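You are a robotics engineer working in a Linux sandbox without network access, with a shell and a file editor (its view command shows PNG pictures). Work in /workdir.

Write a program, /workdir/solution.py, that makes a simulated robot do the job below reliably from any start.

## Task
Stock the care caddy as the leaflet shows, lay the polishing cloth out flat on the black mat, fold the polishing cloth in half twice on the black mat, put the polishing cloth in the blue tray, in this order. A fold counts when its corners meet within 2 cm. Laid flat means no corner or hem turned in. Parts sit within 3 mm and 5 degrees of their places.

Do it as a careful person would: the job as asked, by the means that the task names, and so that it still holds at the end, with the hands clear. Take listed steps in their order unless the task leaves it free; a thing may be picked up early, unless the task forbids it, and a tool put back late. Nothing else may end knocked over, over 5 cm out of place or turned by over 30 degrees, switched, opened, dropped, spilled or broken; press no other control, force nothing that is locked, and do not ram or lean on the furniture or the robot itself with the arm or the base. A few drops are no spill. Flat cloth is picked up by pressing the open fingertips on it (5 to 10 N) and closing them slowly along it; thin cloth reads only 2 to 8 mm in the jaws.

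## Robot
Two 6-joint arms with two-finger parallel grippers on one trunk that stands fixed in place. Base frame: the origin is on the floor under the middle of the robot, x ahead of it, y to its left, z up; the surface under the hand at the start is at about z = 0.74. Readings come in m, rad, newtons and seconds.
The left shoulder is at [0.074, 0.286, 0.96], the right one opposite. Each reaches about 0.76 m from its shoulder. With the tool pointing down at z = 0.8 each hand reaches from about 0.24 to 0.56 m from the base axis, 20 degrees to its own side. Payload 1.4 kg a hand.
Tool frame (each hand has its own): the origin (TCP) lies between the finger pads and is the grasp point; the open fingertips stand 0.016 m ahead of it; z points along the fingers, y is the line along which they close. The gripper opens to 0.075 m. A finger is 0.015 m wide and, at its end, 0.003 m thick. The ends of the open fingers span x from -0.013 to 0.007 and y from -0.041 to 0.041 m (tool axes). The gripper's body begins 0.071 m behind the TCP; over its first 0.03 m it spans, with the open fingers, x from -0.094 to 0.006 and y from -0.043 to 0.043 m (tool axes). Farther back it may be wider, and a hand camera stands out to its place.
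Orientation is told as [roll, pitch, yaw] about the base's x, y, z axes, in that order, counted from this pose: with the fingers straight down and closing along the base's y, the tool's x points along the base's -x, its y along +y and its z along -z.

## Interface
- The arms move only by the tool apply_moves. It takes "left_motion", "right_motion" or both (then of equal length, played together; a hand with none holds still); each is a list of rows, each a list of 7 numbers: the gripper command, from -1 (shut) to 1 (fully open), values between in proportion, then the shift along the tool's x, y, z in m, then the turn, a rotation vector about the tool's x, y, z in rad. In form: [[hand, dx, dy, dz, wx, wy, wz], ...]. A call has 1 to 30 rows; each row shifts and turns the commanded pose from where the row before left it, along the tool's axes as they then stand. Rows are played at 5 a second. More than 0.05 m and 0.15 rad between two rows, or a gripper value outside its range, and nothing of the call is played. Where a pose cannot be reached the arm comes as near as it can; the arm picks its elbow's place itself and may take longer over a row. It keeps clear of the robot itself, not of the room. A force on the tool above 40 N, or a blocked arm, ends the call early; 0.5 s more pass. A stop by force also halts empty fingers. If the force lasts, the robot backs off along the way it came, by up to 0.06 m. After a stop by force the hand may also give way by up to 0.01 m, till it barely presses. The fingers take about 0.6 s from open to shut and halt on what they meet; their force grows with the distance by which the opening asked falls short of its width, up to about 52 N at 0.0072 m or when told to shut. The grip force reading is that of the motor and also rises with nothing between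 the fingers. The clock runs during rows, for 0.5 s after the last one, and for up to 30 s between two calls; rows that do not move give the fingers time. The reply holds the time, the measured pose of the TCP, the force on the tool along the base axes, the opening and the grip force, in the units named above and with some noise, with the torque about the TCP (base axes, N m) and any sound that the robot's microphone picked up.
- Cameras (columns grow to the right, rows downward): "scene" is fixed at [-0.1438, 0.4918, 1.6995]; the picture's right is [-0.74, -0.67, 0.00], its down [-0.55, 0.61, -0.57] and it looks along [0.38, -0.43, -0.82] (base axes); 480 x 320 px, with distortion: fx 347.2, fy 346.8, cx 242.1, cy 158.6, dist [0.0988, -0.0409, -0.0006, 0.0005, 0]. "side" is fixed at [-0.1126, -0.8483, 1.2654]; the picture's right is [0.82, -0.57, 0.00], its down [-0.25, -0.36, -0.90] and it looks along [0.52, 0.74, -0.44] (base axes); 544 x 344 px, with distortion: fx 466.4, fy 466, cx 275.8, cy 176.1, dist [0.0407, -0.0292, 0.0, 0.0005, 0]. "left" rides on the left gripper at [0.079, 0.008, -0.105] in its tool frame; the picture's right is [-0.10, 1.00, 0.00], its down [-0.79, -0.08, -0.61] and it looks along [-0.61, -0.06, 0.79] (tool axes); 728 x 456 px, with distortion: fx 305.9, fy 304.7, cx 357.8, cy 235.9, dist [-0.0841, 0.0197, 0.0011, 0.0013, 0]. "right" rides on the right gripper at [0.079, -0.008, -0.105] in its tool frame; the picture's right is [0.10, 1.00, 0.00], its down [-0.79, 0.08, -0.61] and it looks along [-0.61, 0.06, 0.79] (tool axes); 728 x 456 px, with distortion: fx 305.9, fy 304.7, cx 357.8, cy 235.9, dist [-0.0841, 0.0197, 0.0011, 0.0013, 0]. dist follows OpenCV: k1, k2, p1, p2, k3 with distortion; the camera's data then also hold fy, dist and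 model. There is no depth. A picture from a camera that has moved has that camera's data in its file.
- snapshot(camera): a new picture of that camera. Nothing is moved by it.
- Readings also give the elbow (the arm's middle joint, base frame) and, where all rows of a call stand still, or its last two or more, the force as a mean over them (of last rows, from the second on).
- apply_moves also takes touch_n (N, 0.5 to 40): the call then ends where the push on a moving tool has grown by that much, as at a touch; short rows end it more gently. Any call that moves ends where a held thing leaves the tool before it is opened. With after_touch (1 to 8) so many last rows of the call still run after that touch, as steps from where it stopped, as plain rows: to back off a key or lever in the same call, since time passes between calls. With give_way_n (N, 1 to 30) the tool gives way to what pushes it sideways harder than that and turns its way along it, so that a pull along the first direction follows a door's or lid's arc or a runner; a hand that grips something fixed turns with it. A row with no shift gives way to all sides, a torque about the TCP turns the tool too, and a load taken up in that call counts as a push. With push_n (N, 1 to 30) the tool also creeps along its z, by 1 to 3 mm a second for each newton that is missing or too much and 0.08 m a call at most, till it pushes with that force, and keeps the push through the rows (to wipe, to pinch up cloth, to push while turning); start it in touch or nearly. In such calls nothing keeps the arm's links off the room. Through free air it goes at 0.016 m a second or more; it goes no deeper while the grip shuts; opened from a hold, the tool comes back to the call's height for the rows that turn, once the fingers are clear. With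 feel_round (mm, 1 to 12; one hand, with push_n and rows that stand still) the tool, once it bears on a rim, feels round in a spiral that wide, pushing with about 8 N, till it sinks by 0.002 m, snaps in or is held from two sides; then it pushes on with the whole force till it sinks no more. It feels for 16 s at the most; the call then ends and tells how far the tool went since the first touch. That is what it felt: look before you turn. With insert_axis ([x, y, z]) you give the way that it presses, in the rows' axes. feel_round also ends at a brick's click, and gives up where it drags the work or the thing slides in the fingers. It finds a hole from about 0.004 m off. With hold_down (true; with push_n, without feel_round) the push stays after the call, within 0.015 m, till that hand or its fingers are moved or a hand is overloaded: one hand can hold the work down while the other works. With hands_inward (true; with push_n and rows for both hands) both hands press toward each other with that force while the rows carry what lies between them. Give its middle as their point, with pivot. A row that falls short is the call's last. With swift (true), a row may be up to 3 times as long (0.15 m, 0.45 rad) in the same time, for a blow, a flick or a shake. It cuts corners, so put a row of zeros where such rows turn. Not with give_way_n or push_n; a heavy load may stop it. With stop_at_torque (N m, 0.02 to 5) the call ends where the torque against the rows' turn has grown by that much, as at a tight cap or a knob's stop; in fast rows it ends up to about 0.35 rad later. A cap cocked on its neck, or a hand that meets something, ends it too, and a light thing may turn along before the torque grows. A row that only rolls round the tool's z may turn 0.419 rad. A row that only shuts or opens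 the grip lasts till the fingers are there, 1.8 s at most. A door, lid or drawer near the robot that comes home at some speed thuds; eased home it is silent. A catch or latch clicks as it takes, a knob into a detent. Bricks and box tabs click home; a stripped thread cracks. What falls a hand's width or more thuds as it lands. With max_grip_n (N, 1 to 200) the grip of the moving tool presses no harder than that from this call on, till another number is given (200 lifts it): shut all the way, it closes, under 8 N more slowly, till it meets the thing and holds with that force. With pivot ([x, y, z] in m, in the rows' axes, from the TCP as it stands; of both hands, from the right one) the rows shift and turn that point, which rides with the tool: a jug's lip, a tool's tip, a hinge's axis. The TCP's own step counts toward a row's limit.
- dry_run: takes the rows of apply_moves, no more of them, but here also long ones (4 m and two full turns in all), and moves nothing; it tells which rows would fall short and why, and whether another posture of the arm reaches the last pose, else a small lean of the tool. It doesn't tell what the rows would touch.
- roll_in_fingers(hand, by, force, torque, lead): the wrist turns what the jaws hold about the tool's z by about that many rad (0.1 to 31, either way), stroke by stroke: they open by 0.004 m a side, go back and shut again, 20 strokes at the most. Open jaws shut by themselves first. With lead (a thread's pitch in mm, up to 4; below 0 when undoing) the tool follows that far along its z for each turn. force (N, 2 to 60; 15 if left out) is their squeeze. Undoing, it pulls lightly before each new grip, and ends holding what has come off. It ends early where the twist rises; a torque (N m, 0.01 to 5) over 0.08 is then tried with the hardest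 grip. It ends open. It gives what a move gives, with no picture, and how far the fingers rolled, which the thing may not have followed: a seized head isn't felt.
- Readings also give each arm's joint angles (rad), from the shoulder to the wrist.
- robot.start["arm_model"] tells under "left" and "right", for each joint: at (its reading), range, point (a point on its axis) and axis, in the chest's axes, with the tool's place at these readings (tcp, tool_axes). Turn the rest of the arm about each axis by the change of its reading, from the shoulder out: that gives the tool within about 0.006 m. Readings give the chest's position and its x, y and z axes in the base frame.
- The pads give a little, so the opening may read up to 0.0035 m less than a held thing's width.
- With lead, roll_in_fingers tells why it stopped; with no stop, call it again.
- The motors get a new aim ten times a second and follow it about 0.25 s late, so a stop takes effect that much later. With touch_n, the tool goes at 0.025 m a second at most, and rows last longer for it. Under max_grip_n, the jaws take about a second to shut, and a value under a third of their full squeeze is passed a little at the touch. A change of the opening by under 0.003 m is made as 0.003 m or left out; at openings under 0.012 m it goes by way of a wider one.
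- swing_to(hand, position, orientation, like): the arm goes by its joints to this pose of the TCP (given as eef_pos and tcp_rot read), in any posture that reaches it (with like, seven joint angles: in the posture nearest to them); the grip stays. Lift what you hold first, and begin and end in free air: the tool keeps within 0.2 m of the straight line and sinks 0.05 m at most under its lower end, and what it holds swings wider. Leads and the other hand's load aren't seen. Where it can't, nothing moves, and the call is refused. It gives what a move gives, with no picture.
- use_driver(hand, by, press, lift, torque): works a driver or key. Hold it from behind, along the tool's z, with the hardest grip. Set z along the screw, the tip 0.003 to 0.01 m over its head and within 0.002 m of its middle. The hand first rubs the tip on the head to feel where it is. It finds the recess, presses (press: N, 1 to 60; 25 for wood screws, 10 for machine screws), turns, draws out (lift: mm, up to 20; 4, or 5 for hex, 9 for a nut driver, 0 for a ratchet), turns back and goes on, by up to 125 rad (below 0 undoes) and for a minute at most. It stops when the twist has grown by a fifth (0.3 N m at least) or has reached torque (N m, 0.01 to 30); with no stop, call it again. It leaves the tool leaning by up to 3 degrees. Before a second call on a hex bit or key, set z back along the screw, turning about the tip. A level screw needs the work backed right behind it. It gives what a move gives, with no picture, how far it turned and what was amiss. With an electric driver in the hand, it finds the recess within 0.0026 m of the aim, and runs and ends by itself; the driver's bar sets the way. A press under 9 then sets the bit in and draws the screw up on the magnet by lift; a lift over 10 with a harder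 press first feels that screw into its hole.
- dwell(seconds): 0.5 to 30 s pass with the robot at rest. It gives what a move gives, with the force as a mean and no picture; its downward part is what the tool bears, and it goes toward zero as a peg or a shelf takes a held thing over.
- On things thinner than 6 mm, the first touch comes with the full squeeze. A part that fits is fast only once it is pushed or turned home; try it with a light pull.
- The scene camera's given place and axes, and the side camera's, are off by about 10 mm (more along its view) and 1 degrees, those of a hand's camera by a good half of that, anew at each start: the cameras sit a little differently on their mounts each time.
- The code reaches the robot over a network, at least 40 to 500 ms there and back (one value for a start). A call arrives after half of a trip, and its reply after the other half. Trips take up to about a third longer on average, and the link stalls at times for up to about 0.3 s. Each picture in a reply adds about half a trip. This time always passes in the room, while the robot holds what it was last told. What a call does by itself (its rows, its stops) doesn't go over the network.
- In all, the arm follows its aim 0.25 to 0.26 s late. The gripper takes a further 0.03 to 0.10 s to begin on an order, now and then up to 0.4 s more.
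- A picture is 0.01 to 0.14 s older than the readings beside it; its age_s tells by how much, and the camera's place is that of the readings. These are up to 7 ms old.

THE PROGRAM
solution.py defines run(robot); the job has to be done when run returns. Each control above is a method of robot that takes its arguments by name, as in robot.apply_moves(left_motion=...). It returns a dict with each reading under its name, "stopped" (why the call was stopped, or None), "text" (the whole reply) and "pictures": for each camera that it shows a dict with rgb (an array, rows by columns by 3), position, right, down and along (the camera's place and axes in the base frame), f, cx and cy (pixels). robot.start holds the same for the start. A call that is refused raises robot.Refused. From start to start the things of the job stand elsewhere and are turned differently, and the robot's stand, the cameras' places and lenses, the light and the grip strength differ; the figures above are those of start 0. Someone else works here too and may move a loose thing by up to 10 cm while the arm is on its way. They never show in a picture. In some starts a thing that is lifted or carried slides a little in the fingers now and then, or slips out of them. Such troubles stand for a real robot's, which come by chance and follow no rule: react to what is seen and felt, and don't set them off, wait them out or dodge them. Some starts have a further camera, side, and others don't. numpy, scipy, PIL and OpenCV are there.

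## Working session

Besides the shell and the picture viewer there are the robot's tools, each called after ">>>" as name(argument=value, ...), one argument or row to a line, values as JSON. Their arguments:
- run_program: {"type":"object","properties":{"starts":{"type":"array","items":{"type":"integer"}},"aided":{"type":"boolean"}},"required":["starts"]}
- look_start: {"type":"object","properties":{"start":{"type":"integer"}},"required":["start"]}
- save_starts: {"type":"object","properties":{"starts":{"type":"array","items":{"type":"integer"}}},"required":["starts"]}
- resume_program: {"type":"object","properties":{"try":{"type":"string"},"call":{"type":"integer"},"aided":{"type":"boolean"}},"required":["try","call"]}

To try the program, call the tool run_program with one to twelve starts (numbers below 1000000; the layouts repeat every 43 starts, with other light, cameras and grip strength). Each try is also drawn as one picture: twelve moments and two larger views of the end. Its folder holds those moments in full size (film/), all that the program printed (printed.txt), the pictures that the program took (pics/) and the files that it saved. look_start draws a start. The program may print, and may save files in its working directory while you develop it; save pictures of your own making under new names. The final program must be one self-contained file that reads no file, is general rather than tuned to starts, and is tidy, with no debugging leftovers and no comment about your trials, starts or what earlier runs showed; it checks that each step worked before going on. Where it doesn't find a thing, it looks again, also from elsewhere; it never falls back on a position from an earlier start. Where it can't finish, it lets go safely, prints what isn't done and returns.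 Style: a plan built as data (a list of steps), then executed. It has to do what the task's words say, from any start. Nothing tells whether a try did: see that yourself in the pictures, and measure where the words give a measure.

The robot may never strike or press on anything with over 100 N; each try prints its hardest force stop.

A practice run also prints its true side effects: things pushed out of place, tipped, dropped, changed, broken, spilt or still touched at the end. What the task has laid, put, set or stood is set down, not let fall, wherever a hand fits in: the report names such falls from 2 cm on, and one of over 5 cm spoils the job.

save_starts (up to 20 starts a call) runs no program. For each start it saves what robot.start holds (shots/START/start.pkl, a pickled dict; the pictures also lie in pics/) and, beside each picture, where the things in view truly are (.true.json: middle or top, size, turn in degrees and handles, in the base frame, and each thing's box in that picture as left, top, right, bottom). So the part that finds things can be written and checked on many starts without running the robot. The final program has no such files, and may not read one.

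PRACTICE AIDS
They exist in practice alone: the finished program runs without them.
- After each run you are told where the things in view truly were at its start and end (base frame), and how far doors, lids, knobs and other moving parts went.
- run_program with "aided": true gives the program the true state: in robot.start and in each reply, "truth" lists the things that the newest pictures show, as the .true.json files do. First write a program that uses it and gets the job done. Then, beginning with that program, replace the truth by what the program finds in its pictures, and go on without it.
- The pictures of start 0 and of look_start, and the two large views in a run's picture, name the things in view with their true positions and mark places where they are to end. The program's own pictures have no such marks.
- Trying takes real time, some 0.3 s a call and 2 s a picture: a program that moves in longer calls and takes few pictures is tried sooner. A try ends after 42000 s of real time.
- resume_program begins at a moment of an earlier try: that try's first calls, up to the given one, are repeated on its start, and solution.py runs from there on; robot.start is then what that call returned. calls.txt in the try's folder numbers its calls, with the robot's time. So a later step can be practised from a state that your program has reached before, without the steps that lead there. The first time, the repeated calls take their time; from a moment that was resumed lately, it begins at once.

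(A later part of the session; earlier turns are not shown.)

```bash
cd /workdir; cat dev/hooks.py dev/x_common.py dev/x_cloth5.py dev/lib.py dev/seq.py dev/mk.sh dev/fake.py
```

```text
# ---------------- development hooks ----------------
import pickle, time, os, sys, traceback
np.set_printoptions(precision=3, suppress=True, linewidth=200)
_LOG = open('log.txt', 'w')
_STATE = dict(calls=0, truth={}, t0=time.time(), shots=0, t=0)
def say(*a):
    print(f"[{_STATE['calls']} t{_STATE['t']} r{time.time()-_STATE['t0']:.0f}]", *a, file=_LOG, flush=True)
def TR(name='polishing cloth'):
    return _STATE['truth'].get(name)
class Spy:
    def __init__(self, robot):
        self._r = robot; self.start = robot.start; self.Refused = robot.Refused
        _STATE['truth'].update({t['name']: t for t in robot.start.get('truth', [])})
    def __getattr__(self, name):
        f = getattr(self._r, name)
        def call(**kw):
            r = f(**kw); _STATE['calls'] += 1; _STATE['t'] = r.get('t', _STATE['t'])
            _STATE['truth'].update({t['name']: t for t in r.get('truth', [])})
            odd = {k: v for k, v in r.items() if k not in ('text', 'truth', 'pictures', 't', 'taken') and not k.startswith(('left_', 'right_', 'chest')) and 'joints allow' not in k and v is not None}
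            if odd: say('   note', name, {k: v for k, v in kw.items() if 'motion' not in k}, str(odd)[:330])
            return r
        return call
    def __getstate__(self): return dict(start=self.start)
    def __setstate__(self, d): self.__dict__.update(d); self._r = None
_look = Cell.look
def _spy_look(self, side, *a, **k):
    v = _look(self, side, *a, **k); _STATE['shots'] += 1
    os.makedirs('views', exist_ok=True)
    v.name = f"{_STATE['calls']:03d}_{side}"
    d = {k: x for k, x in v.__dict__.items() if k not in ('images', 'hidden', 'rgb')}
    d['png'] = cv2.imencode('.png', v.rgb)[1]; d['hid'] = np.packbits(v.hidden); d['truth'] = dict(_STATE['truth']); d['tag'] = _STATE.get('tag')
    d['tools'] = {s: self.pose(s) for s in SIDES}; d['widths'] = {s: self.hands[s].width for s in SIDES}; d['mat'] = None if self.mat is None else self.mat.place
    pickle.dump(d, open(f'views/{v.name}.pkl', 'wb'))
    return v
Cell.look = _spy_look
def tag(t): _STATE['tag'] = t

def corners(): return np.array(TR()['own_corners'])
def report(c, t):
    k = corners(); say(t, 'L', c.tips('left'), c.hands['left'].width, 'R', c.tips('right'), c.hands['right'].width, 'K', str(k.tolist()).replace(' ', ''), TR()['lies_open'])
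def true_room(c):
    m = c.mat.place
    c.room.things['leaflet'] = Block(frame(rot([0, 0.32, 0]), [m[0]+0.29, m[1]-0.17, 0.855]), (0.05, 0.31, 0.16))
    c.room.things['caddy'] = Block(frame(np.eye(3), [m[0]+0.07, m[1]-0.325, 0.753]), (*CADDY_HALF, 0.013))
    t = TR('blue tray')
    if t: c.room.things['tray'] = Block(frame(rot([0, 0, math.radians(t['yaw'])]), t['centre']), (0.103, 0.103, 0.01))
    for n in HOLES:
        t = TR(n)
        if t: c.room.things[n] = Post(at_height(t['centre'], t['foot_top_z'][1]), t['size'][0]/2)
def spy(cls, name, text=None):
    f = getattr(cls, name)
    def g(self, *a, **k):
        r = f(self, *a, **k); report(self.cell, name + ' -> ' + str(r)[:40]); return r
    setattr(cls, name, g)
for _n in ('pinch', 'stretch', 'let_go'): spy(ClothHands, _n)
_ov = ClothHands.overview
def _overview(self):
    tag('over'); f = _ov(self); tag('pre'); report(self.cell, 'OVER area %.4f' % f.area); checkpoint(self.cell); return f
ClothHands.overview = _overview
def checkpoint(c, **more):
    os.makedirs('ck', exist_ok=True)
    st = {k: v for k, v in c.rig.robot.start.items() if k != 'pictures'}
    if not os.path.exists('ck/start.pkl'): pickle.dump(dict(st, pictures={s: c.rig.robot.start['pictures'][s] for s in SIDES}), open('ck/start.pkl', 'wb'))
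    pickle.dump(dict(hands={s: {k: v for k, v in h.__dict__.items() if k != 'arm'} for s, h in c.hands.items()}, errors={s: a.errors for s, a in c.arms.items()},
                     mat=c.mat.place, truth=dict(_STATE['truth']), calls=_STATE['calls'], **more), open(f"ck/{_STATE['calls']}.pkl", 'wb'))
def resume(robot):
    """dev/resume.txt: RUN CALL [words]"""
    words = open('/workdir/dev/resume.txt').read().split(); d = pickle.load(open(f'/workdir/runs/{words[0]}/ck/{words[1]}.pkl', 'rb'))
    robot.start = pickle.load(open(f'/workdir/runs/{words[0]}/ck/start.pkl', 'rb')); c = Cell(robot)
    for s in SIDES: c.hands[s].__dict__.update(d['hands'][s]); c.arms[s].errors = d['errors'][s]
    c.mat = Mat(d['mat']); _STATE['truth'] = d['truth']; _STATE['calls'] = d['calls']
    return c, d, words[2:]

def label(f):
    k = corners(); tips = f.tips()
    for t in tips:
        d = np.linalg.norm((k - t.point)[:, :2], axis=1); t.id = int(np.argmin(d)) if d.min() < 0.02 else None; t.second = np.sort(d)[1]; t.alone = t.second > 0.035
        say('   tip', t.point[:2], 'ang %.0f blunt %.0f' % (np.degrees(t.angle), np.degrees(t.blunt)), np.array(t.arms), t.id, d.min().round(3), t.alone)
    return tips
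def square(f):
    box = cv2.minAreaRect((f.outline[:, :2]*1000).astype(np.float32)); w, h = np.array(box[1])/1000
    pts = np.c_[cv2.boxPoints(box)/1000, np.full(4, f.z)]
    near = np.array([f.outline[np.argmin(np.linalg.norm(f.outline-p, axis=1))] for p in pts])
    miss = np.linalg.norm(near-pts, axis=1)
    say('   box %.3f %.3f fill %.3f' % (w, h, f.area/w/h), miss)
    return w, h, f.area/w/h, miss, near
def along_outline(f, tip, way, d):
    i = np.argmin(np.linalg.norm(f.outline-tip.point, axis=1)); n = len(f.outline)
    p = f.outline[(i+way*d) % n]; t = unit(f.outline[(i+way*(d-10)+8) % n] - f.outline[(i+way*(d-10)-8) % n])
    return p, np.cross(UP, t)
def quality(t): return (1 - min(1, abs(t.angle-1.57)/0.7))*0.5 + min(min(t.arms), 0.08)/0.16
def flatten(c, h):
    m = c.mat.place; mid = np.array([m[0]+0.17, m[1]+0.35, 0.744]); vs = []; tag('heap')
    for dx, dy in ((-0.17, 0.06), (-0.13, -0.07)):
        c.travel({'left': c.stance('left', [mid[0]+dx, mid[1]+dy, 0.95], heading([0.25, -dy])), 'right': c.home('right')}, {'left': OPEN_WIDTH, 'right': 0.0}, rest=1); vs.append(c.look('left'))
    f = h.footprint(vs, mid, 0.24, TABLE_Z + 0.003); tag('pre')
    tracks = [(tr.cost*0.3 + t.blunt*0.5 + t.angle*0.5 - 3*abs(t.point[1]-f.middle[1])*3, t.id, tr) for t in label(f) for tr in [h.plan_drape(h.grasp(t))] if tr]
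    _, i, tr = min(tracks, key=lambda t: t[0]); say('drape', i, tr.cost, tr.side); h.drape(tr)
    last = 'drape'; held = []
    for it in range(9):
        f = h.overview(); tips = label(f); w, hh, fill, miss, near = square(f)
        if min(w, hh) > 0.255 and fill > 0.91 and miss.max() < 0.018 and abs(w-hh) < 0.018: say('FLAT', it); return f
        if it == 8: return None
        k = corners(); acts = []
        for t in tips: t.q = quality(t) - 0.5*any(apart(t.point, p) < 0.05 for p in held)
        for i, a in enumerate(tips):
            if a.id is not None: acts.append((1 + a.q*0.5 + 0.5*a.alone - (last == 'drape')*0.3, 'drape', a, None))
            else: acts.append((a.q*0.5, 'drape', a, None))
            for b in tips[:i]:
                d = apart(a.point, b.point); n = (a.id is not None) + (b.id is not None)
                if d < 0.15: continue
                if n == 2 and (a.id-b.id) % 2 == 1:
                    if a.alone and b.alone: acts.append((4 + a.q + b.q + (d > 0.22), 'adj', a, b))
                    elif max(a.angle, b.angle) > 1.2 and d > 0.22: acts.append((2.5 + 0.2*(a.q + b.q), 'apex', a, b))
                if d > 0.3:
                    for x, y in ((a, b), (b, a)):
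                        if y.id is not None and y.angle > 1.2 and max(y.arms) > 0.07: acts.append((2.8 + 0.3*y.q, 'skew', x, y))
                elif d > 0.22 and n == 1 and last == 'drape': acts.append((1.2 + 0.5*(a.q + b.q), 'any', a, b))
        for score, kind, a, b in sorted(acts, key=lambda p: -p[0])[:7]:
            if kind == 'drape':
                plan = h.plan_drape(h.grasp(a))
            else:
                ga, gb = h.grasp(a), h.grasp(b); width = 0.24 if kind in ('adj', 'apex') else 0.3
                if kind == 'apex': ga, gb = [h.grasp(t, 0.026 if t.alone else 0.062) for t in (a, b)]
                if kind == 'skew':
                    p, inw = along_outline(f, b, 1 if b.arms[1] > b.arms[0] else -1, int(1000*min(max(b.arms)-0.012, 0.11))); gb = Grasp(at_height(p + 0.016*inw, MAT_Z), unit(inw + b.inward), b.point)
                plan = h.plan_spread(ga, gb, f.middle, width)
            say('  act', kind, a.id, b and b.id, round(score, 2), plan and (round(plan.cost, 2) if kind == 'drape' else (round(plan[0], 2), plan[2], [round(math.degrees(t.yaw)) for t in plan[1]])))
            if plan and (kind == 'drape' or plan[0] < 3): break
        if not plan: return None
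        last = kind
        try:
            if kind == 'drape': h.drape(plan)
            else:
                width = h.hang(plan[1])
                if width: h.lay(plan[1], width, plan[2])
        except Hindered: say('HINDERED'); h.put_down()
        held = [c.tips(s) for s in SIDES] if kind != 'drape' else []
def run(robot):
    robot = Spy(robot); c = Cell(robot); tag('survey')
    c.survey(); say('mat', c.mat.place, TR('black mat')['top']); true_room(c)
    h = ClothHands(c)
    try: flatten(c, h)
    except Exception: say(traceback.format_exc())
import sys,pickle,glob,json,os
_ns={}
for f in sorted(glob.glob('/workdir/src/*.py')): exec(compile(open(f).read(),f,'exec'),globals())
sys.path.insert(0,'/workdir/dev')
from sheet import sheet
np.set_printoptions(precision=4,suppress=True,linewidth=160)
def start(s): return pickle.load(open(f'/workdir/shots/{s}/start.pkl','rb'))
def truth(s):
    th={}
    for f in glob.glob(f'/workdir/shots/{s}/pics/*.true.json'):
        for t in json.load(open(f))['things']: th[t['name']]=t
    return th
STARTS=sorted(int(x) for x in os.listdir('/workdir/shots'))
def zoom(im,x0,y0,x1,y1,k=3,step=20,gain=1.0):
    c=cv2.resize(np.clip(im[y0:y1,x0:x1]*gain,0,255).astype(np.uint8),None,fx=k,fy=k,interpolation=cv2.INTER_CUBIC)
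    for x in range(-(-x0//step)*step,x1,step):
        X=int((x-x0+.5)*k); cv2.line(c,(X,0),(X,8),(0,0,255)); cv2.putText(c,str(x),(X-12,20),0,0.38,(0,0,255))
        for y in range(-(-y0//step)*step,y1,step): cv2.circle(c,(X,int((y-y0+.5)*k)),1,(0,0,255),-1)
    for y in range(-(-y0//step)*step,y1,step):
        Y=int((y-y0+.5)*k); cv2.putText(c,str(y),(0,Y+4),0,0.38,(0,0,255))
    return c
def load_view(f):
    d=pickle.load(open(f,'rb')); v=View.__new__(View); v.__dict__.update(d); v.images={}
    v.rgb=cv2.imdecode(d['png'],1); v.hidden=np.unpackbits(d['hid'])[:v.height*v.width].reshape(v.height,v.width)>0
    return v
def views(run,tag=None):
    vs=[load_view(f) for f in sorted(glob.glob(f'{run}/views/*.pkl'))]
    return [v for v in vs if tag is None or str(v.tag).startswith(tag)]
def marked(v):
    im=v.rgb[...,::-1].copy(); c=v.truth.get('polishing cloth')
    if c:
        for i,p in enumerate(v.project(np.array(c['own_corners']))):
            if np.isfinite(p).all() and abs(p).max()<3000: cv2.circle(im,tuple(np.round(p).astype(int)),7,[(0,0,255),(255,0,0),(255,0,255),(255,255,0)][i],2)
    return im
def ortho(vs,centre,half=0.27,z=MAT_Z+0.003,step=0.001):
    g=level_grid([*centre[:2],0],(half,half),step,z); acc=np.zeros(g.shape,np.float32); best=np.full(g.shape[:2],-9.0)
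    for v in vs:
        px=v.project(g); ok=sample((~v.hidden).astype(np.float32),px)>.99
        d=g-v.pose[:3,3]; sc=np.where(ok,-np.linalg.norm(d[...,:2],axis=2),-9); up=sc>best
        acc[up]=sample(v.rgb,px)[up]; best=np.maximum(best,sc)
    return acc[...,::-1].astype(np.uint8).copy(),g
def drawtop(vs,centre,half=0.27,z=MAT_Z+0.003,tips=True):
    im,g=ortho(vs,centre,half,z); P=lambda p:(int(round((p[1]-g[0,0,1])/.001)),int(round((p[0]-g[0,0,0])/.001)))
    f=Footprint(vs,centre,half,z)
    if tips:
        for t in f.tips(): cv2.line(im,P(t.point),P(t.point-0.015*t.inward),(0,0,255),2)
    for i,p in enumerate(vs[0].truth['polishing cloth']['own_corners']): cv2.circle(im,P(p),6,[(0,0,255),(255,0,0),(255,0,255),(255,255,0)][i],2)
    return im[::-1,::-1].copy()
def show(ims,cols=3,w=640,labels=None): sheet(ims,'/workdir/view/a.png',cols,w,labels)
class Still:
    Refused=RuntimeError
    def __init__(s,n): s.start=start(n)
def cell_at(n,mat=None):
    c=Cell(Still(n)); m=truth(n)['black mat']['top'] if mat is None else mat; c.mat=Mat([m[0],m[1],0]); return c
def virtual(c,side,pose,width,otherpose=None):
    v=View(c.rig.robot.start['pictures'][side]); v.pose=pose@c.arms[side].mount(); v.hidden=gripper_mask(v,c.arms[side].finger_mount,width)
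    if otherpose is not None: v.hide_balls(*c.balls(SIDES[1-SIDES.index(side)],otherpose,width))
    return v
from lib import *
run=sys.argv[1]; ims=[];labs=[]; N=int(os.environ.get('N',8))
for s in sys.argv[2:]:
    vs=views(f'runs/{run}_start{s}','over'); row=[]
    for a,b in zip(vs[::2],vs[1::2]): row.append((drawtop([a,b],a.mat,0.26),f'{s}:{a.name[:3]} {a.truth["polishing cloth"]["lies_open"]}'))
    row=row[:N]+[(np.zeros((521,521,3),np.uint8),'')]*(N-len(row))
    ims+=[r[0] for r in row]; labs+=[r[1] for r in row]
show(ims,int(os.environ.get('C',N)),int(os.environ.get('W',250)),labs)
#!/bin/bash
cd /workdir; cat src/*.py "$@" > solution.py; python3 -m py_compile solution.py && wc -l solution.py; date
"""kinematic stand-in for the robot, to catch slips in the code before a real run"""
import sys,pickle,json,glob,os,numpy as np,importlib.util
s=int(sys.argv[1]); os.makedirs(f'/tmp/fake/start{s}',exist_ok=True); os.chdir(f'/tmp/fake/start{s}')
sp=importlib.util.spec_from_file_location('solution','/workdir/solution.py'); S=importlib.util.module_from_spec(sp); sys.modules['solution']=S; sp.loader.exec_module(S)
st=pickle.load(open(f'/workdir/shots/{s}/start.pkl','rb')); th={}
for f in glob.glob(f'/workdir/shots/{s}/pics/*.true.json'):
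    for t in json.load(open(f))['things']: th[t['name']]=t
st['truth']=list(th.values())
class R:
    Refused=RuntimeError; start=st
    def __init__(s):
        s.K={k:S.Kinematics(st,k) for k in S.SIDES}; s.p={k:s.K[k].first for k in S.SIDES}; s.q={k:s.K[k].solve(s.p[k]) for k in S.SIDES}; s.r=dict(st); s.t=0
        for k in S.SIDES: s.K[k].range[2,0]=0.38
    def apply_moves(s,**kw):
        for k in S.SIDES:
            for row in kw.get(k+'_motion',[]):
                assert np.linalg.norm(row[1:4])<=0.05 and np.linalg.norm(row[4:])<=0.15 and abs(row[0])<=1,row
                s.p[k]=s.p[k]@S.nudge(np.array(row[1:])); q=s.K[k].solve(s.p[k])
                if not s.K[k].allows(q): print('unreachable row',k,s.p[k][:3,3].round(3),q.round(2),S._STATE['calls'])
                else: s.q[k]=q
                s.r[k+'_gripper_width']=max(0.003,(row[0]+1)/2*0.075)
            s.r[k+'_eef_pos']=s.p[k][:3,3]; s.r[k+'_tcp_rot']=S.Rotation.from_matrix(s.p[k][:3,:3]@S.FINGERS_DOWN).as_euler('xyz'); s.r[k+'_joint angles']=np.insert(s.q[k],2,0)
        s.t+=0.6+0.2*max(len(v) for k,v in kw.items() if 'motion' in k); s.r['t']=round(s.t,1); s.r.pop('arm_model',None)
        return dict(s.r)
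    def snapshot(s,camera):
        pic=dict(st['pictures'].get(camera,st['pictures']['scene']))
        if camera in S.SIDES:
            v=S.View(pic); v.pose=s.p[camera]@S.inverse(s.K[camera].first)@v.told
            pic.update(position=v.pose[:3,3],right=v.pose[:3,0],down=v.pose[:3,1],along=v.pose[:3,2])
            if not hasattr(s,'rays'): s.rays=v.local_rays(np.stack(np.meshgrid(np.arange(v.width),np.arange(v.height)),-1))
            r=s.rays@v.pose[:3,:3].T; P=v.pose[:3,3]+r*((0.744-v.pose[2,3])/np.minimum(r[...,2:],-1e-6))
            im=np.zeros((v.height,v.width,3),np.uint8); im[:]=(110,150,120); m=np.array(th['black mat']['top'])
            im[(abs(P-m)[...,:2]<S.MAT_HALF).all(-1)]=(110,110,115)
            if S._STATE.get('tag')!='survey':
                im[(abs(P-m)[...,:2]<[0.11,0.14]).all(-1)]=(240,200,90); im[(abs(P-th['polishing cloth']['centre'])[...,:2]<0.06).all(-1)]=(240,200,90)
            pic['rgb']=im
            if S._STATE.get('tag')=='over': S._STATE['truth']['polishing cloth']['own_corners']=(m+np.array([[1,1,0],[1,-1,0],[-1,-1,0],[-1,1,0]])*[0.11,0.14,0]).round(3).tolist()
        return dict(pictures={camera:pic},stopped=None)
    def dry_run(s,**kw): return dict(text='all rows can be reached')
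S.run(R()); print(open('log.txt').read()[-int(sys.argv[2]) if len(sys.argv)>2 else -1200:])
```

```bash
cd /workdir; for s in 13 6 0; do echo "=== $s"; grep -E "act|OVER|FLAT|stretch|pinch|note|HIND|Error|drape|File" runs/012_start$s/log.txt | cut -c1-230 | sed -E 's/K \[.*\]\]//' ; done
```

```text
=== 13
[16 t22.1 r43] drape None 1.4593376185314915 left
[22 t34.9 r88] pinch -> ['left'] L [0.658 0.452 0.772] 0.0018 R [ 0.27  -0.439  0.979] 0.0  0.23
[23 t37.0 r106]    note apply_moves {} {'stopped': 'stopped in row 7 (left hand): the held thing left the tool; the commanded pose is now the measured one', 'stopped in row 7 (left hand)': 'the held thing left the tool; the comman
[30 t53.5 r145] OVER area 0.0003 L [0.423 0.11  0.98 ] 0.0745 R [ 0.422 -0.149  0.99 ] 0.075  0.21
  File "solution.py", line 1513, in run
  File "solution.py", line 1500, in flatten
UnboundLocalError: cannot access local variable 'plan' where it is not associated with a value
=== 6
[16 t19.3 r45] drape None 0.9845439254323091 left
[22 t33.0 r107] pinch -> ['left'] L [0.548 0.241 0.777] 0.0019 R [ 0.27  -0.483  0.979] 0.0  0.25
[29 t50.5 r212] OVER area 0.0437 L [0.303 0.067 0.988] 0.0745 R [ 0.303 -0.194  0.99 ] 0.0748  0.54
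[29 t50.5 r212]   act adj 2 1 5.91 (np.float64(1.06), 1, [24, 108])
[31 t55.5 r220]    note apply_moves {} {'right hand out of reach, approached as far as the arm can': 'row 4 (row 4: the arm would meet the other arm; short by 0.029 m and 0.052 rad)'}
[36 t60.3 r237]    note apply_moves {} {'stopped': 'stopped in row 5 (right hand): the force on the tool passed its limit at 40 N (the readings are from after the stop); the commanded pose is now the measured one', 'stops so far':
[37 t68.4 r300]    note apply_moves {} {'stops so far': '1, the hardest at 40 N'}
[38 t69.9 r312]    note apply_moves {} {'stops so far': '1, the hardest at 40 N'}
[38 t69.9 r312] pinch -> ['left', 'right'] L [ 0.524 -0.064  0.798] 0.0019 R [ 0.301 -0.173  0.788] 0.0022  0.45
[39 t73.5 r342]    note apply_moves {} {'stops so far': '1, the hardest at 40 N'}
[40 t74.3 r349]    note apply_moves {} {'stops so far': '1, the hardest at 40 N'}
[41 t75.1 r356]    note apply_moves {} {'stops so far': '1, the hardest at 40 N'}
[42 t75.9 r362]    note apply_moves {} {'stops so far': '1, the hardest at 40 N'}
[43 t76.8 r368]    note apply_moves {} {'stops so far': '1, the hardest at 40 N'}
[43 t76.8 r368] stretch -> 0.2801339869288719 L [0.195 0.101 1.07 ] 0.0019 R [ 0.198 -0.188  1.07 ] 0.0022  0.18
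[44 t78.1 r377]    note apply_moves {} {'stops so far': '1, the hardest at 40 N'}
[45 t82.3 r410]    note apply_moves {} {'stops so far': '1, the hardest at 40 N'}
[46 t84.0 r420]    note apply_moves {} {'stops so far': '1, the hardest at 40 N'}
[47 t85.0 r427]    note apply_moves {} {'stops so far': '1, the hardest at 40 N'}
[48 t88.6 r432]    note apply_moves {} {'stops so far': '1, the hardest at 40 N'}
[50 t88.6 r434] OVER area 0.0593 L [0.307 0.064 0.982] 0.0751 R [ 0.306 -0.196  0.99 ] 0.0751  0.72
[50 t88.6 r435]   act adj 3 0 6.52 (np.float64(0.5), -1, [-51, 33])
[51 t92.1 r439]    note apply_moves {} {'stops so far': '1, the hardest at 40 N'}
[54 t93.9 r444]    note apply_moves {} {'stops so far': '1, the hardest at 40 N'}
[55 t96.7 r462]    note apply_moves {} {'stops so far': '1, the hardest at 40 N'}
[56 t97.9 r470]    note apply_moves {} {'stops so far': '1, the hardest at 40 N'}
[56 t97.9 r470] pinch -> ['left', 'right'] L [0.434 0.107 0.778] 0.0022 R [ 0.342 -0.099  0.785] 0.0027  0.61
[57 t101.5 r496]    note apply_moves {} {'stops so far': '1, the hardest at 40 N'}
[58 t102.4 r503]    note apply_moves {} {'stops so far': '1, the hardest at 40 N'}
[59 t103.3 r508]    note apply_moves {} {'stops so far': '1, the hardest at 40 N'}
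[59 t103.3 r508] stretch -> 0.22781917606752675 L [0.546 0.075 1.066] 0.0022 R [ 0.549 -0.162  1.07 ] 0.0027  0.13
[60 t104.5 r516]    note apply_moves {} {'stops so far': '1, the hardest at 40 N'}
[61 t109.2 r549]    note apply_moves {} {'stops so far': '1, the hardest at 40 N'}
[62 t110.8 r561]    note apply_moves {} {'stops so far': '1, the hardest at 40 N'}
[63 t111.8 r565]    note apply_moves {} {'stops so far': '1, the hardest at 40 N'}
[64 t113.8 r568]    note apply_moves {} {'stops so far': '1, the hardest at 40 N'}
[66 t113.8 r571] OVER area 0.0786 L [0.309 0.072 0.989] 0.0751 R [ 0.307 -0.2    0.993] 0.0748  0.96
[66 t113.8 r571]   act adj 1 0 5.94 (np.float64(1.29), 1, [33, 134])
[67 t117.2 r575]    note apply_moves {} {'stops so far': '1, the hardest at 40 N'}
[68 t118.4 r577]    note apply_moves {} {'left hand out of reach, approached as far as the arm can': 'row 3 (row 3: the arm would meet the other arm; short by 0.027 m and 0.07 rad)', 'stops so far': '1, the hardest at 40 N'}
[69 t119.5 r578]    note apply_moves {} {'stops so far': '1, the hardest at 40 N'}
[70 t122.1 r582]    note apply_moves {} {'left hand out of reach, approached as far as the arm can': 'row 9 (row 9: the arm would meet the other arm; short by 0.011 m and 0.035 rad)', 'stops so far': '1, the hardest at 40 N'}
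[71 t123.2 r583]    note apply_moves {} {'stops so far': '1, the hardest at 40 N'}
[72 t124.2 r584]    note apply_moves {} {'left hand out of reach, approached as far as the arm can': 'row 2 (row 2: the arm would meet the other arm; short by 0.01 m and 0.0 rad)', 'stops so far': '1, the hardest at 40 N'}
[73 t125.2 r586]    note apply_moves {} {'stops so far': '1, the hardest at 40 N'}
[73 t125.2 r586] HINDERED
[74 t127.9 r589]    note apply_moves {} {'stops so far': '1, the hardest at 40 N'}
[75 t129.7 r591]    note apply_moves {} {'stops so far': '1, the hardest at 40 N'}
[77 t129.7 r593] OVER area 0.0783 L [0.307 0.061 0.988] 0.0751 R [ 0.306 -0.197  0.992] 0.0748  0.96
[77 t129.7 r593] FLAT 3
=== 0
[16 t18.9 r40] drape None 0.7433879699289633 left
[22 t31.1 r87] pinch -> ['left'] L [0.501 0.418 0.777] 0.0048 R [ 0.267 -0.39   0.98 ] 0.0  0.18
[29 t49.0 r241] OVER area 0.0257 L [0.264 0.162 0.991] 0.075 R [ 0.264 -0.101  0.99 ] 0.075  0.33
[29 t49.0 r241]   act any None 1 1.85 (np.float64(0.45), -1, [69, 63])
[35 t62.9 r340] pinch -> ['left', 'right'] L [0.405 0.114 0.783] 0.0021 R [ 0.267 -0.083  0.783] 0.0066  0.28
[41 t71.0 r404] stretch -> 0.30697216001251987 L [0.535 0.186 1.074] 0.0021 R [ 0.536 -0.128  1.071] 0.0066  0.23
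[44 t78.3 r466]    note apply_moves {} {'right hand out of reach, approached as far as the arm can': "row 1 (row 1: the arm can't take that pose from this posture; short by 0.0 m and 0.087 rad)"}
[48 t83.4 r481] OVER area 0.0253 L [0.269 0.166 0.991] 0.075 R [ 0.252 -0.116  0.973] 0.0747  0.32
[48 t83.4 r482]   act adj 1 2 6.19 (np.float64(1.4), 1, [38, -12])
[54 t94.3 r522] pinch -> ['left', 'right'] L [0.225 0.126 0.787] 0.0021 R [ 0.31  -0.027  0.774] 0.0024  0.29
[59 t100.5 r562] stretch -> 0.22551021730687468 L [0.202 0.139 1.075] 0.0021 R [ 0.196 -0.099  1.073] 0.0024  0.15
[66 t111.8 r626] OVER area 0.0549 L [0.263 0.162 0.986] 0.075 R [ 0.258 -0.108  0.988] 0.0747  0.66
[66 t111.8 r627]   act adj 2 3 5.85 (np.float64(1.46), -1, [-49, 25])
[73 t125.0 r672] pinch -> ['left', 'right'] L [ 0.267 -0.063  0.784] 0.0018 R [ 0.483 -0.1    0.779] 0.0024  0.59
[75 t130.2 r710] stretch -> 0.22034068506447926 L [0.536 0.135 1.066] 0.0018 R [ 0.536 -0.093  1.067] 0.0024  0.13
[82 t140.8 r769] OVER area 0.0788 L [0.259 0.17  0.998] 0.0747 R [ 0.262 -0.108  0.987] 0.0747  0.96
[82 t140.8 r770]   act adj 1 2 5.9 (np.float64(1.0), 1, [48, 128])
[89 t153.4 r807] pinch -> ['right'] L [ 0.473 -0.073  0.789] 0.0 R [ 0.238 -0.113  0.783] 0.0024  0.91
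[94 t160.3 r845] pinch -> ['left'] L [ 0.465 -0.054  0.792] 0.0021 R [ 0.238 -0.112  0.783] 0.0024  0.81
[97 t165.8 r884] stretch -> 0.2506568105917482 L [0.199 0.151 1.074] 0.0018 R [ 0.2   -0.107  1.07 ] 0.0024  0.14
[104 t178.0 r952] OVER area 0.0723 L [0.262 0.161 0.992] 0.0747 R [ 0.263 -0.107  0.988] 0.075  0.88
[104 t178.0 r952]   act adj 0 3 6.31 (np.float64(0.59), -1, [-77, 37])
[110 t186.7 r992] pinch -> ['left', 'right'] L [0.314 0.175 0.785] 0.0021 R [ 0.263 -0.042  0.783] 0.0018  0.78
[113 t192.1 r1028] stretch -> 0.22856343022800035 L [0.538 0.138 1.071] 0.0021 R [ 0.534 -0.098  1.069] 0.0018  0.15
[120 t203.7 r1095] OVER area 0.0744 L [0.263 0.166 0.988] 0.075 R [ 0.264 -0.106  0.99 ] 0.0747  0.91
[120 t203.7 r1096]   act adj 0 3 5.12 (np.float64(0.78), -1, [-33, 66])
[124 t208.5 r1104]    note apply_moves {} {'left hand out of reach, approached as far as the arm can': 'row 3 (row 3: the arm would meet the other arm; short by 0.01 m and 0.0 rad)'}
[125 t209.3 r1107]    note apply_moves {} {'left hand out of reach, approached as far as the arm can': 'row 1 (row 1: the arm would meet the other arm; short by 0.015 m and 0.017 rad)'}
[126 t210.6 r1116]    note apply_moves {} {'right hand out of reach, approached as far as the arm can': 'row 1 (row 1: the arm would meet the other arm; short by 0.023 m and 0.017 rad)'}
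[126 t210.6 r1116] pinch -> ['right'] L [0.223 0.124 0.771] 0.0 R [ 0.226 -0.099  0.751] 0.0021  0.88
[129 t213.1 r1134]    note apply_moves {} {'left hand out of reach, approached as far as the arm can': 'row 3 (row 3: the arm would meet the other arm; short by 0.009 m and 0.0 rad)'}
[130 t213.9 r1140]    note apply_moves {} {'left hand out of reach, approached as far as the arm can': 'row 1 (row 1: the arm would meet the other arm; short by 0.016 m and 0.017 rad)'}
[131 t215.4 r1152]    note apply_moves {} {'left hand out of reach, approached as far as the arm can': 'row 1 (row 1: the arm would meet the other arm; short by 0.017 m and 0.017 rad)'}
[131 t215.4 r1152] pinch -> [] L [0.224 0.125 0.756] 0.0 R [ 0.227 -0.099  0.751] 0.0021  0.88
[132 t216.2 r1158]    note apply_moves {} {'right hand out of reach, approached as far as the arm can': 'row 1 (row 1: the arm would meet the other arm; short by 0.007 m and 0.017 rad)'}
[133 t217.6 r1168]    note apply_moves {} {'right hand out of reach, approached as far as the arm can': 'row 1 (row 1: the arm would meet the other arm; short by 0.007 m and 0.017 rad)'}
[134 t218.9 r1178]    note apply_moves {} {'right hand out of reach, approached as far as the arm can': 'row 1 (row 1: the arm would meet the other arm; short by 0.035 m and 0.017 rad)'}
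[139 t227.9 r1215] OVER area 0.0751 L [0.26  0.158 0.989] 0.075 R [ 0.263 -0.098  0.989] 0.075  0.92
[139 t227.9 r1216]   act adj 0 3 5.28 (np.float64(0.86), -1, [-25, 43])
[147 t243.0 r1264] pinch -> ['left', 'right'] L [0.217 0.12  0.782] 0.0021 R [ 0.225 -0.1    0.778] 0.0018  0.82
[150 t248.5 r1297] stretch -> 0.22959477877993612 L [0.536 0.14  1.068] 0.0021 R [ 0.536 -0.097  1.067] 0.0018  0.16
[157 t259.7 r1358] OVER area 0.0787 L [0.261 0.161 0.995] 0.075 R [ 0.262 -0.103  0.99 ] 0.075  0.96
[157 t259.7 r1359]   act adj 0 1 6.16 (np.float64(1.54), 1, [-134, -17])
[165 t277.1 r1405] pinch -> ['left', 'right'] L [0.23  0.14  0.784] 0.0018 R [0.467 0.11  0.777] 0.0021  0.88
[168 t283.0 r1444] stretch -> 0.25001381763333685 L [0.199 0.15  1.07 ] 0.0018 R [ 0.195 -0.109  1.072] 0.0021  0.16
[175 t295.3 r1500] OVER area 0.0754 L [0.263 0.162 0.989] 0.075 R [ 0.263 -0.105  0.99 ] 0.075  0.9
```

```bash
cd /workdir; C=7 N=7 W=270 ./py dev/seq.py 012 0 2 3 10 5 9
```

```text
(no output)
```

View /workdir/view/a.png

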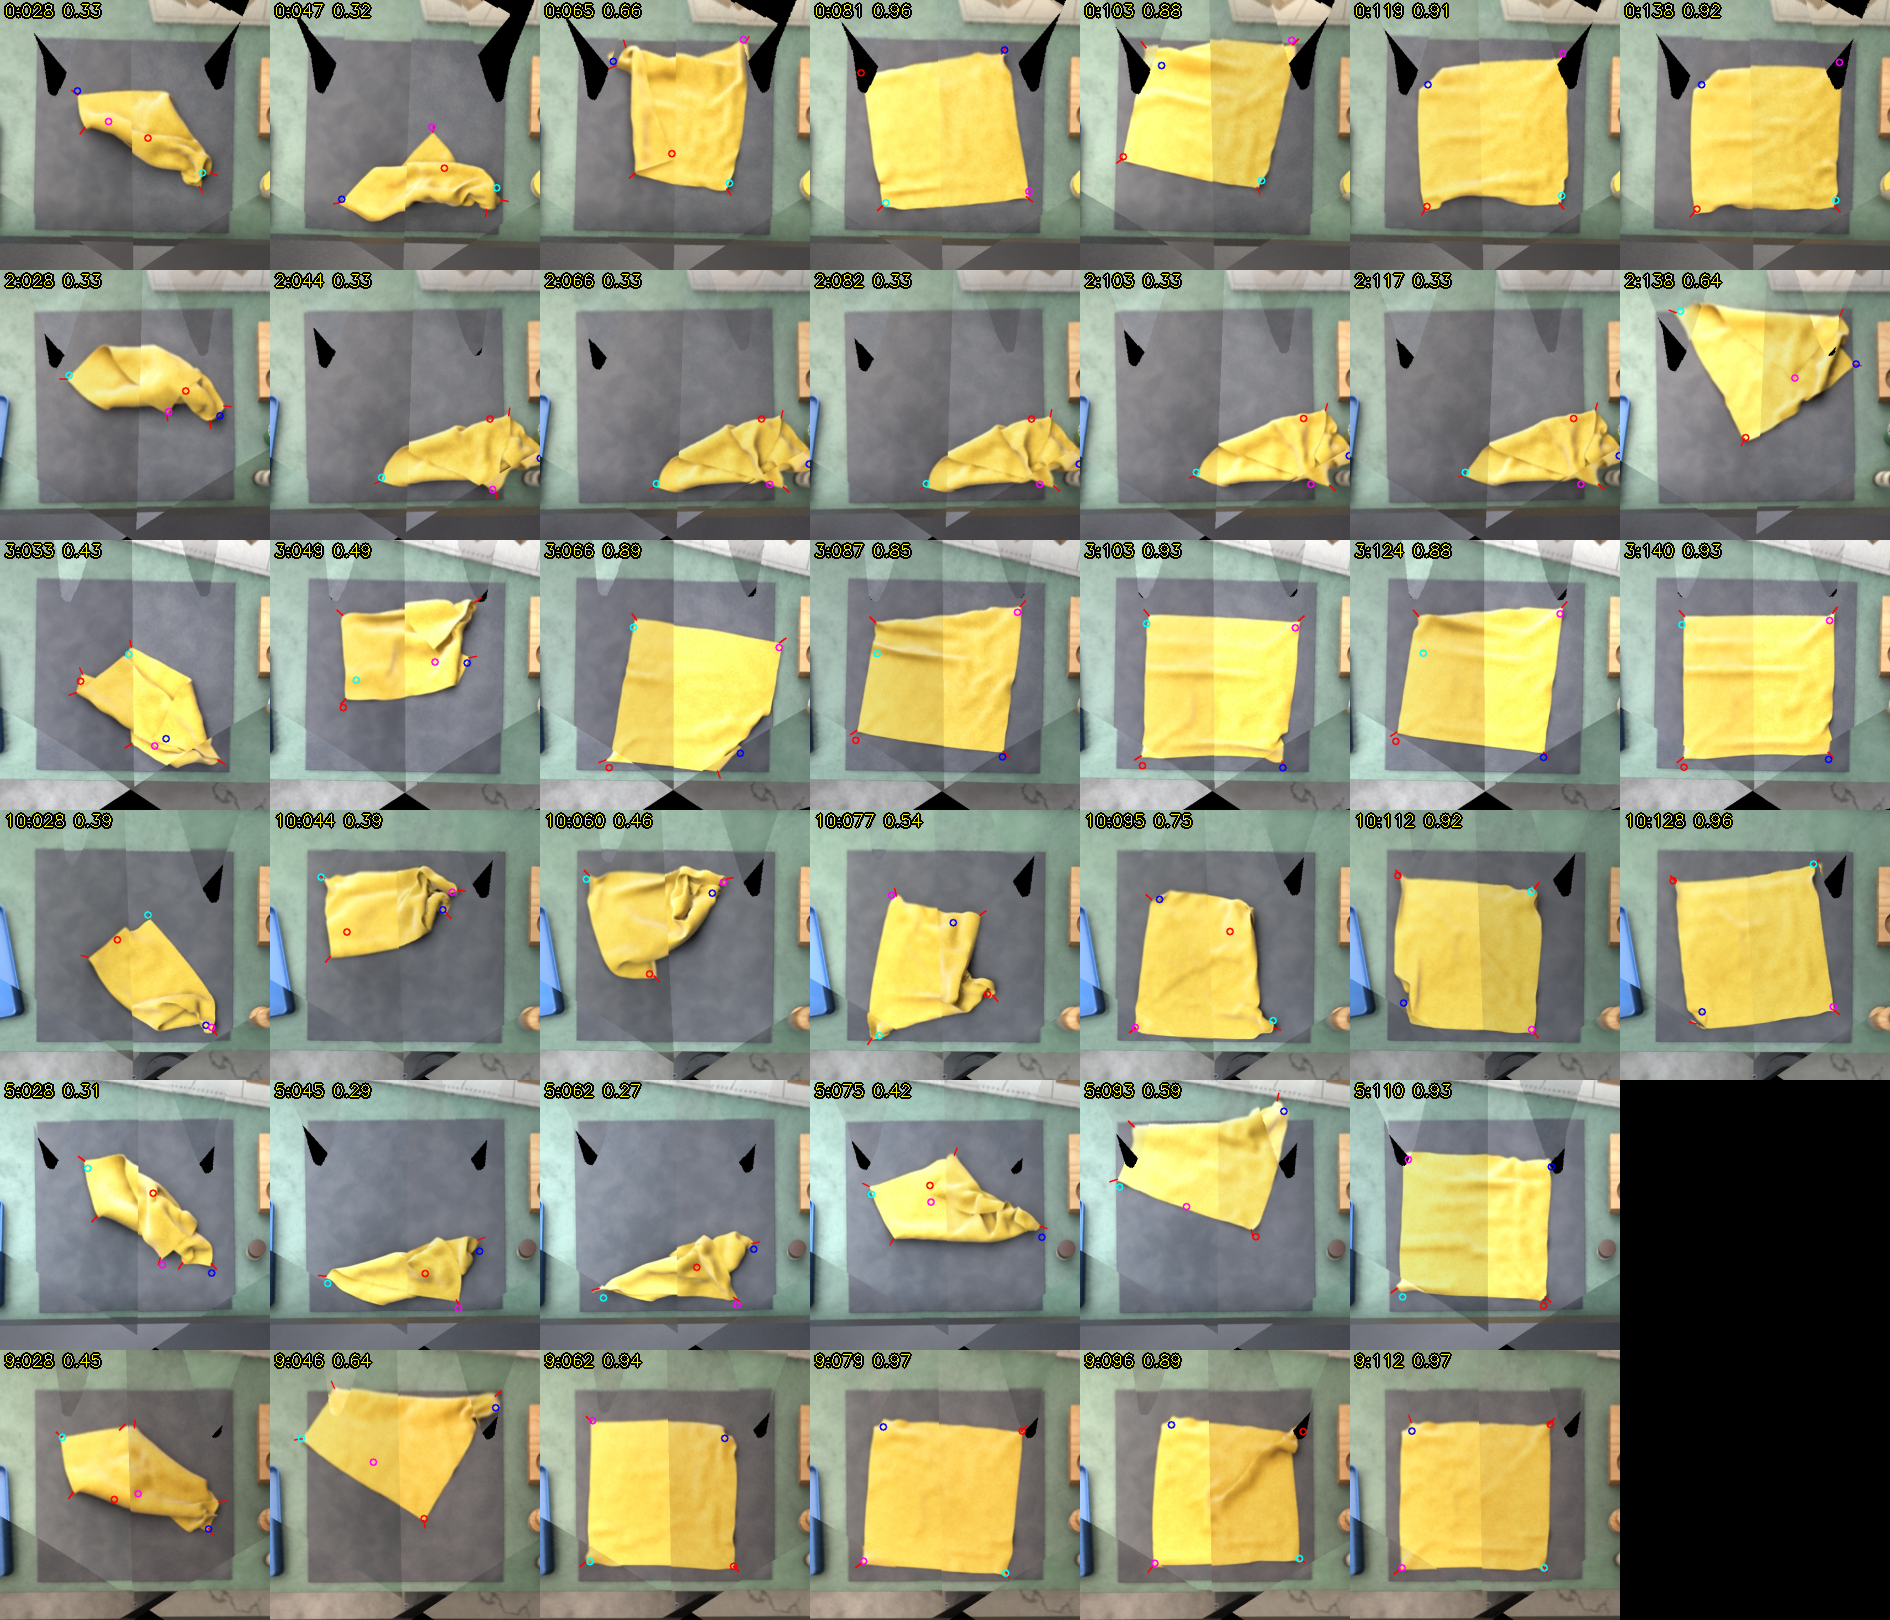

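```bash
cd /workdir; for s in 2; do echo "=== $s"; grep -E "act|OVER|FLAT|stretch|pinch|note|HIND|Error|drape|File" runs/012_start$s/log.txt | cut -c1-250 | sed -E 's/K \[.*\]\]//' | head -50; done; echo; sed -n '/^\[29 /,/^\[39 /p' runs/012_start6/log.txt | cut -c1-420; grep -c "meet the other" runs/012_start*/log.txt; grep -c "can't take" runs/012_start*/log.txt
```

```text
=== 2
[16 t24.8 r50] drape 1 0.40583171717155175 left
[22 t44.4 r157] pinch -> ['left'] L [0.551 0.435 0.778] 0.0064 R [ 0.268 -0.287  0.98 ] 0.0  0.17
[29 t60.9 r282] OVER area 0.0281 L [0.267 0.262 0.989] 0.0748 R [0.27  0.003 0.991] 0.0749  0.33
[29 t60.9 r282]   act adj 2 3 5.43 (np.float64(1.07), -1, [74, 3])
[35 t78.7 r380] pinch -> ['left', 'right'] L [0.404 0.238 0.784] 0.0018 R [0.359 0.07  0.779] 0.0037  0.27
[38 t84.4 r429] stretch -> 0.18183361365467443 L [0.543 0.206 1.068] 0.0018 R [0.541 0.017 1.068] 0.0035  0.19
[45 t98.5 r520] OVER area 0.0271 L [0.268 0.264 0.989] 0.075 R [ 0.268 -0.001  0.99 ] 0.0746  0.33
[45 t98.5 r521]   act adj 3 2 4.77 (np.float64(0.88), -1, [-74, 18])
[47 t105.5 r530]    note apply_moves {} {'left hand out of reach, approached as far as the arm can': "row 9 (row 9: the arm would meet the robot's body; short by 0.004 m and 0.017 rad)"}
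[52 t111.0 r541]    note apply_moves {} {'left hand out of reach, approached as far as the arm can': "row 2 (row 2: the arm would meet the robot's body; short by 0.021 m and 0.0 rad)"}
[53 t112.1 r548]    note apply_moves {} {'left hand out of reach, approached as far as the arm can': "row 1 (row 1: the arm would meet the robot's body; short by 0.016 m and 0.017 rad)"}
[54 t113.7 r557] pinch -> ['right'] L [0.211 0.151 0.782] 0.0 R [ 0.214 -0.026  0.802] 0.0028  0.31
[57 t116.7 r574]    note apply_moves {} {'left hand out of reach, approached as far as the arm can': "row 1 (row 1: the arm would meet the robot's body; short by 0.007 m and 0.0 rad)"}
[58 t117.8 r580]    note apply_moves {} {'left hand out of reach, approached as far as the arm can': "row 1 (row 1: the arm would meet the robot's body; short by 0.016 m and 0.017 rad)"}
[59 t118.9 r586]    note apply_moves {} {'left hand out of reach, approached as far as the arm can': "row 1 (row 1: the arm would meet the robot's body; short by 0.021 m and 0.017 rad)"}
[59 t118.9 r586] pinch -> [] L [0.211 0.146 0.792] 0.0 R [ 0.214 -0.026  0.802] 0.0028  0.31
[67 t139.8 r658] OVER area 0.0262 L [0.268 0.26  0.988] 0.075 R [0.27  0.001 1.003] 0.0746  0.33
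[67 t139.8 r660]   act drape 3 None 1.63 0.65
[69 t147.8 r667]    note apply_moves {} {'left hand out of reach, approached as far as the arm can': "row 8 (row 8: the arm would meet the robot's body; short by 0.004 m and 0.017 rad)"}
[73 t152.7 r675]    note apply_moves {} {'left hand out of reach, approached as far as the arm can': "row 2 (row 2: the arm would meet the robot's body; short by 0.016 m and 0.0 rad)"}
[74 t153.8 r676]    note apply_moves {} {'left hand out of reach, approached as far as the arm can': "row 1 (row 1: the arm would meet the robot's body; short by 0.016 m and 0.017 rad)"}
[75 t155.0 r678] pinch -> [] L [0.199 0.138 0.779] 0.0 R [ 0.27  -0.32   1.007] 0.0  0.33
[78 t158.3 r683]    note apply_moves {} {'left hand out of reach, approached as far as the arm can': "row 2 (row 2: the arm would meet the robot's body; short by 0.009 m and 0.0 rad)"}
[79 t159.5 r684]    note apply_moves {} {'left hand out of reach, approached as far as the arm can': "row 1 (row 1: the arm would meet the robot's body; short by 0.016 m and 0.017 rad)"}
[80 t161.1 r686] pinch -> [] L [0.204 0.133 0.779] 0.0 R [ 0.27  -0.321  1.007] 0.0  0.33
[83 t164.7 r693] OVER area 0.0264 L [0.266 0.263 0.987] 0.075 R [0.269 0.005 0.997] 0.0746  0.33
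[83 t164.7 r694]   act any 3 None 1.84 (np.float64(0.8), 1, [-86, -23])
[85 t171.5 r701]    note apply_moves {} {'left hand out of reach, approached as far as the arm can': "row 8 (row 8: the arm would meet the robot's body; short by 0.006 m and 0.017 rad)"}
[90 t177.0 r712]    note apply_moves {} {'left hand out of reach, approached as far as the arm can': "row 2 (row 2: the arm would meet the robot's body; short by 0.019 m and 0.0 rad)"}
[91 t178.1 r719]    note apply_moves {} {'left hand out of reach, approached as far as the arm can': "row 1 (row 1: the arm would meet the robot's body; short by 0.016 m and 0.017 rad)"}
[92 t179.6 r727] pinch -> ['right'] L [0.201 0.137 0.78 ] 0.0 R [ 0.303 -0.057  0.803] 0.0018  0.32
[95 t182.5 r742]    note apply_moves {} {'left hand out of reach, approached as far as the arm can': 'row 1 (row 1: the arm would meet the other arm; short by 0.015 m and 0.017 rad)'}
[96 t183.6 r747]    note apply_moves {} {'left hand out of reach, approached as far as the arm can': 'row 1 (row 1: the arm would meet the other arm; short by 0.016 m and 0.017 rad)'}
[97 t184.7 r752]    note apply_moves {} {'left hand out of reach, approached as far as the arm can': 'row 1 (row 1: the arm would meet the other arm; short by 0.017 m and 0.017 rad)'}
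[97 t184.7 r752] pinch -> [] L [0.213 0.128 0.802] 0.0 R [ 0.303 -0.057  0.804] 0.0018  0.32
[100 t189.8 r776]    note apply_moves {} {'right hand out of reach, approached as far as the arm can': 'row 2 (row 2: the arm would meet the other arm; short by 0.013 m and 0.0 rad)'}
[104 t195.0 r787] OVER area 0.0276 L [0.269 0.264 0.99 ] 0.0749 R [0.27  0.002 0.993] 0.0748  0.33
[104 t195.0 r788]   act drape 3 None 1.64 0.46
[110 t209.2 r816] pinch -> [] L [0.218 0.139 0.782] 0.0 R [ 0.267 -0.29   0.982] 0.0  0.34
[115 t217.3 r841] pinch -> [] L [0.222 0.135 0.782] 0.0 R [ 0.267 -0.291  0.982] 0.0  0.33
[118 t220.4 r849] OVER area 0.0277 L [0.269 0.262 0.987] 0.075 R [0.268 0.003 0.997] 0.0749  0.33
[118 t220.4 r850]   act any 3 None 1.88 (np.float64(0.6), 1, [-96, -23])
[119 t224.9 r854]    note apply_moves {} {'left hand out of reach, approached as far as the arm can': "row 8 (row 8: the arm would meet the robot's body; short by 0.003 m and 0.017 rad)"}
[126 t249.1 r991] pinch -> ['left', 'right'] L [0.219 0.142 0.781] 0.0023 R [ 0.316 -0.063  0.782] 0.0023  0.31
[132 t258.3 r1058] stretch -> 0.29901712387199586 L [0.198 0.283 1.072] 0.0022 R [ 0.204 -0.025  1.072] 0.0023  0.23
[139 t271.6 r1126] OVER area 0.0545 L [0.265 0.266 0.989] 0.075 R [ 0.266 -0.006  0.99 ] 0.075  0.64
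[139 t271.6 r1126]   act adj 0 1 6.32 (np.float64(0.83), -1, [-54, 20])
[145 t288.3 r1232] pinch -> ['left', 'right'] L [0.306 0.138 0.783] 0.0022 R [ 0.429 -0.029  0.784] 0.0028  0.55
[148 t294.3 r1276] stretch -> 0.2148115060517038 L [0.542 0.222 1.067] 0.0022 R [ 0.54  -0.     1.072] 0.0028  0.14
[150 t300.9 r1326]    note apply_moves {} {'the right forearm leant on something, up to 27 N': ''}

[29 t50.5 r212] OVER area 0.0437 L [0.303 0.067 0.988] 0.0745 R [ 0.303 -0.194  0.99 ] 0.0748 K [[0.479,-0.021,0.745],[0.292,-0.201,0.761],[0.545,-0.099,0.745],[0.538,0.076,0.747]] 0.54
[29 t50.5 r212]    tip [ 0.28  -0.194] ang 120 blunt 144 [0.045 0.045] 1 0.014 True
[29 t50.5 r212]    tip [ 0.53  -0.087] ang 102 blunt 126 [0.26  0.025] 2 0.02 True
[29 t50.5 r212]    tip [ 0.543 -0.054] ang 112 blunt 153 [0.025 0.15 ] None 0.046 True
[29 t50.5 r212]    box 0.348 0.196 fill 0.643 [0.126 0.017 0.055 0.03 ]
[29 t50.5 r212]   act adj 2 1 5.91 (np.float64(1.06), 1, [24, 108])
[31 t55.5 r220]    note apply_moves {} {'right hand out of reach, approached as far as the arm can': 'row 4 (row 4: the arm would meet the other arm; short by 0.029 m and 0.052 rad)'}
[36 t60.3 r237]    note apply_moves {} {'stopped': 'stopped in row 5 (right hand): the force on the tool passed its limit at 40 N (the readings are from after the stop); the commanded pose is now the measured one', 'stops so far': '1, the hardest at 40 N', 'stopped in row 5 (right hand)': 'the force on the tool passed its limit at 40 N (the readings are from after th
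[37 t68.4 r300]    note apply_moves {} {'stops so far': '1, the hardest at 40 N'}
[38 t69.9 r312]    note apply_moves {} {'stops so far': '1, the hardest at 40 N'}
[38 t69.9 r312] pinch -> ['left', 'right'] L [ 0.524 -0.064  0.798] 0.0019 R [ 0.301 -0.173  0.788] 0.0022 K [[0.479,-0.021,0.745],[0.315,-0.183,0.797],[0.547,-0.118,0.745],[0.557,0.055,0.747]] 0.45
[39 t73.5 r342]    note apply_moves {} {'stops so far': '1, the hardest at 40 N'}
runs/012_start0/log.txt:9
runs/012_start1/log.txt:0
runs/012_start10/log.txt:0
runs/012_start11/log.txt:0
runs/012_start13/log.txt:0
runs/012_start2/log.txt:4
runs/012_start3/log.txt:0
runs/012_start31/log.txt:0
runs/012_start5/log.txt:0
runs/012_start6/log.txt:4
runs/012_start8/log.txt:0
runs/012_start9/log.txt:0
runs/012_start0/log.txt:1
runs/012_start1/log.txt:0
runs/012_start10/log.txt:0
runs/012_start11/log.txt:0
runs/012_start13/log.txt:0
runs/012_start2/log.txt:0
runs/012_start3/log.txt:0
runs/012_start31/log.txt:0
runs/012_start5/log.txt:0
runs/012_start6/log.txt:0
runs/012_start8/log.txt:0
runs/012_start9/log.txt:0
```

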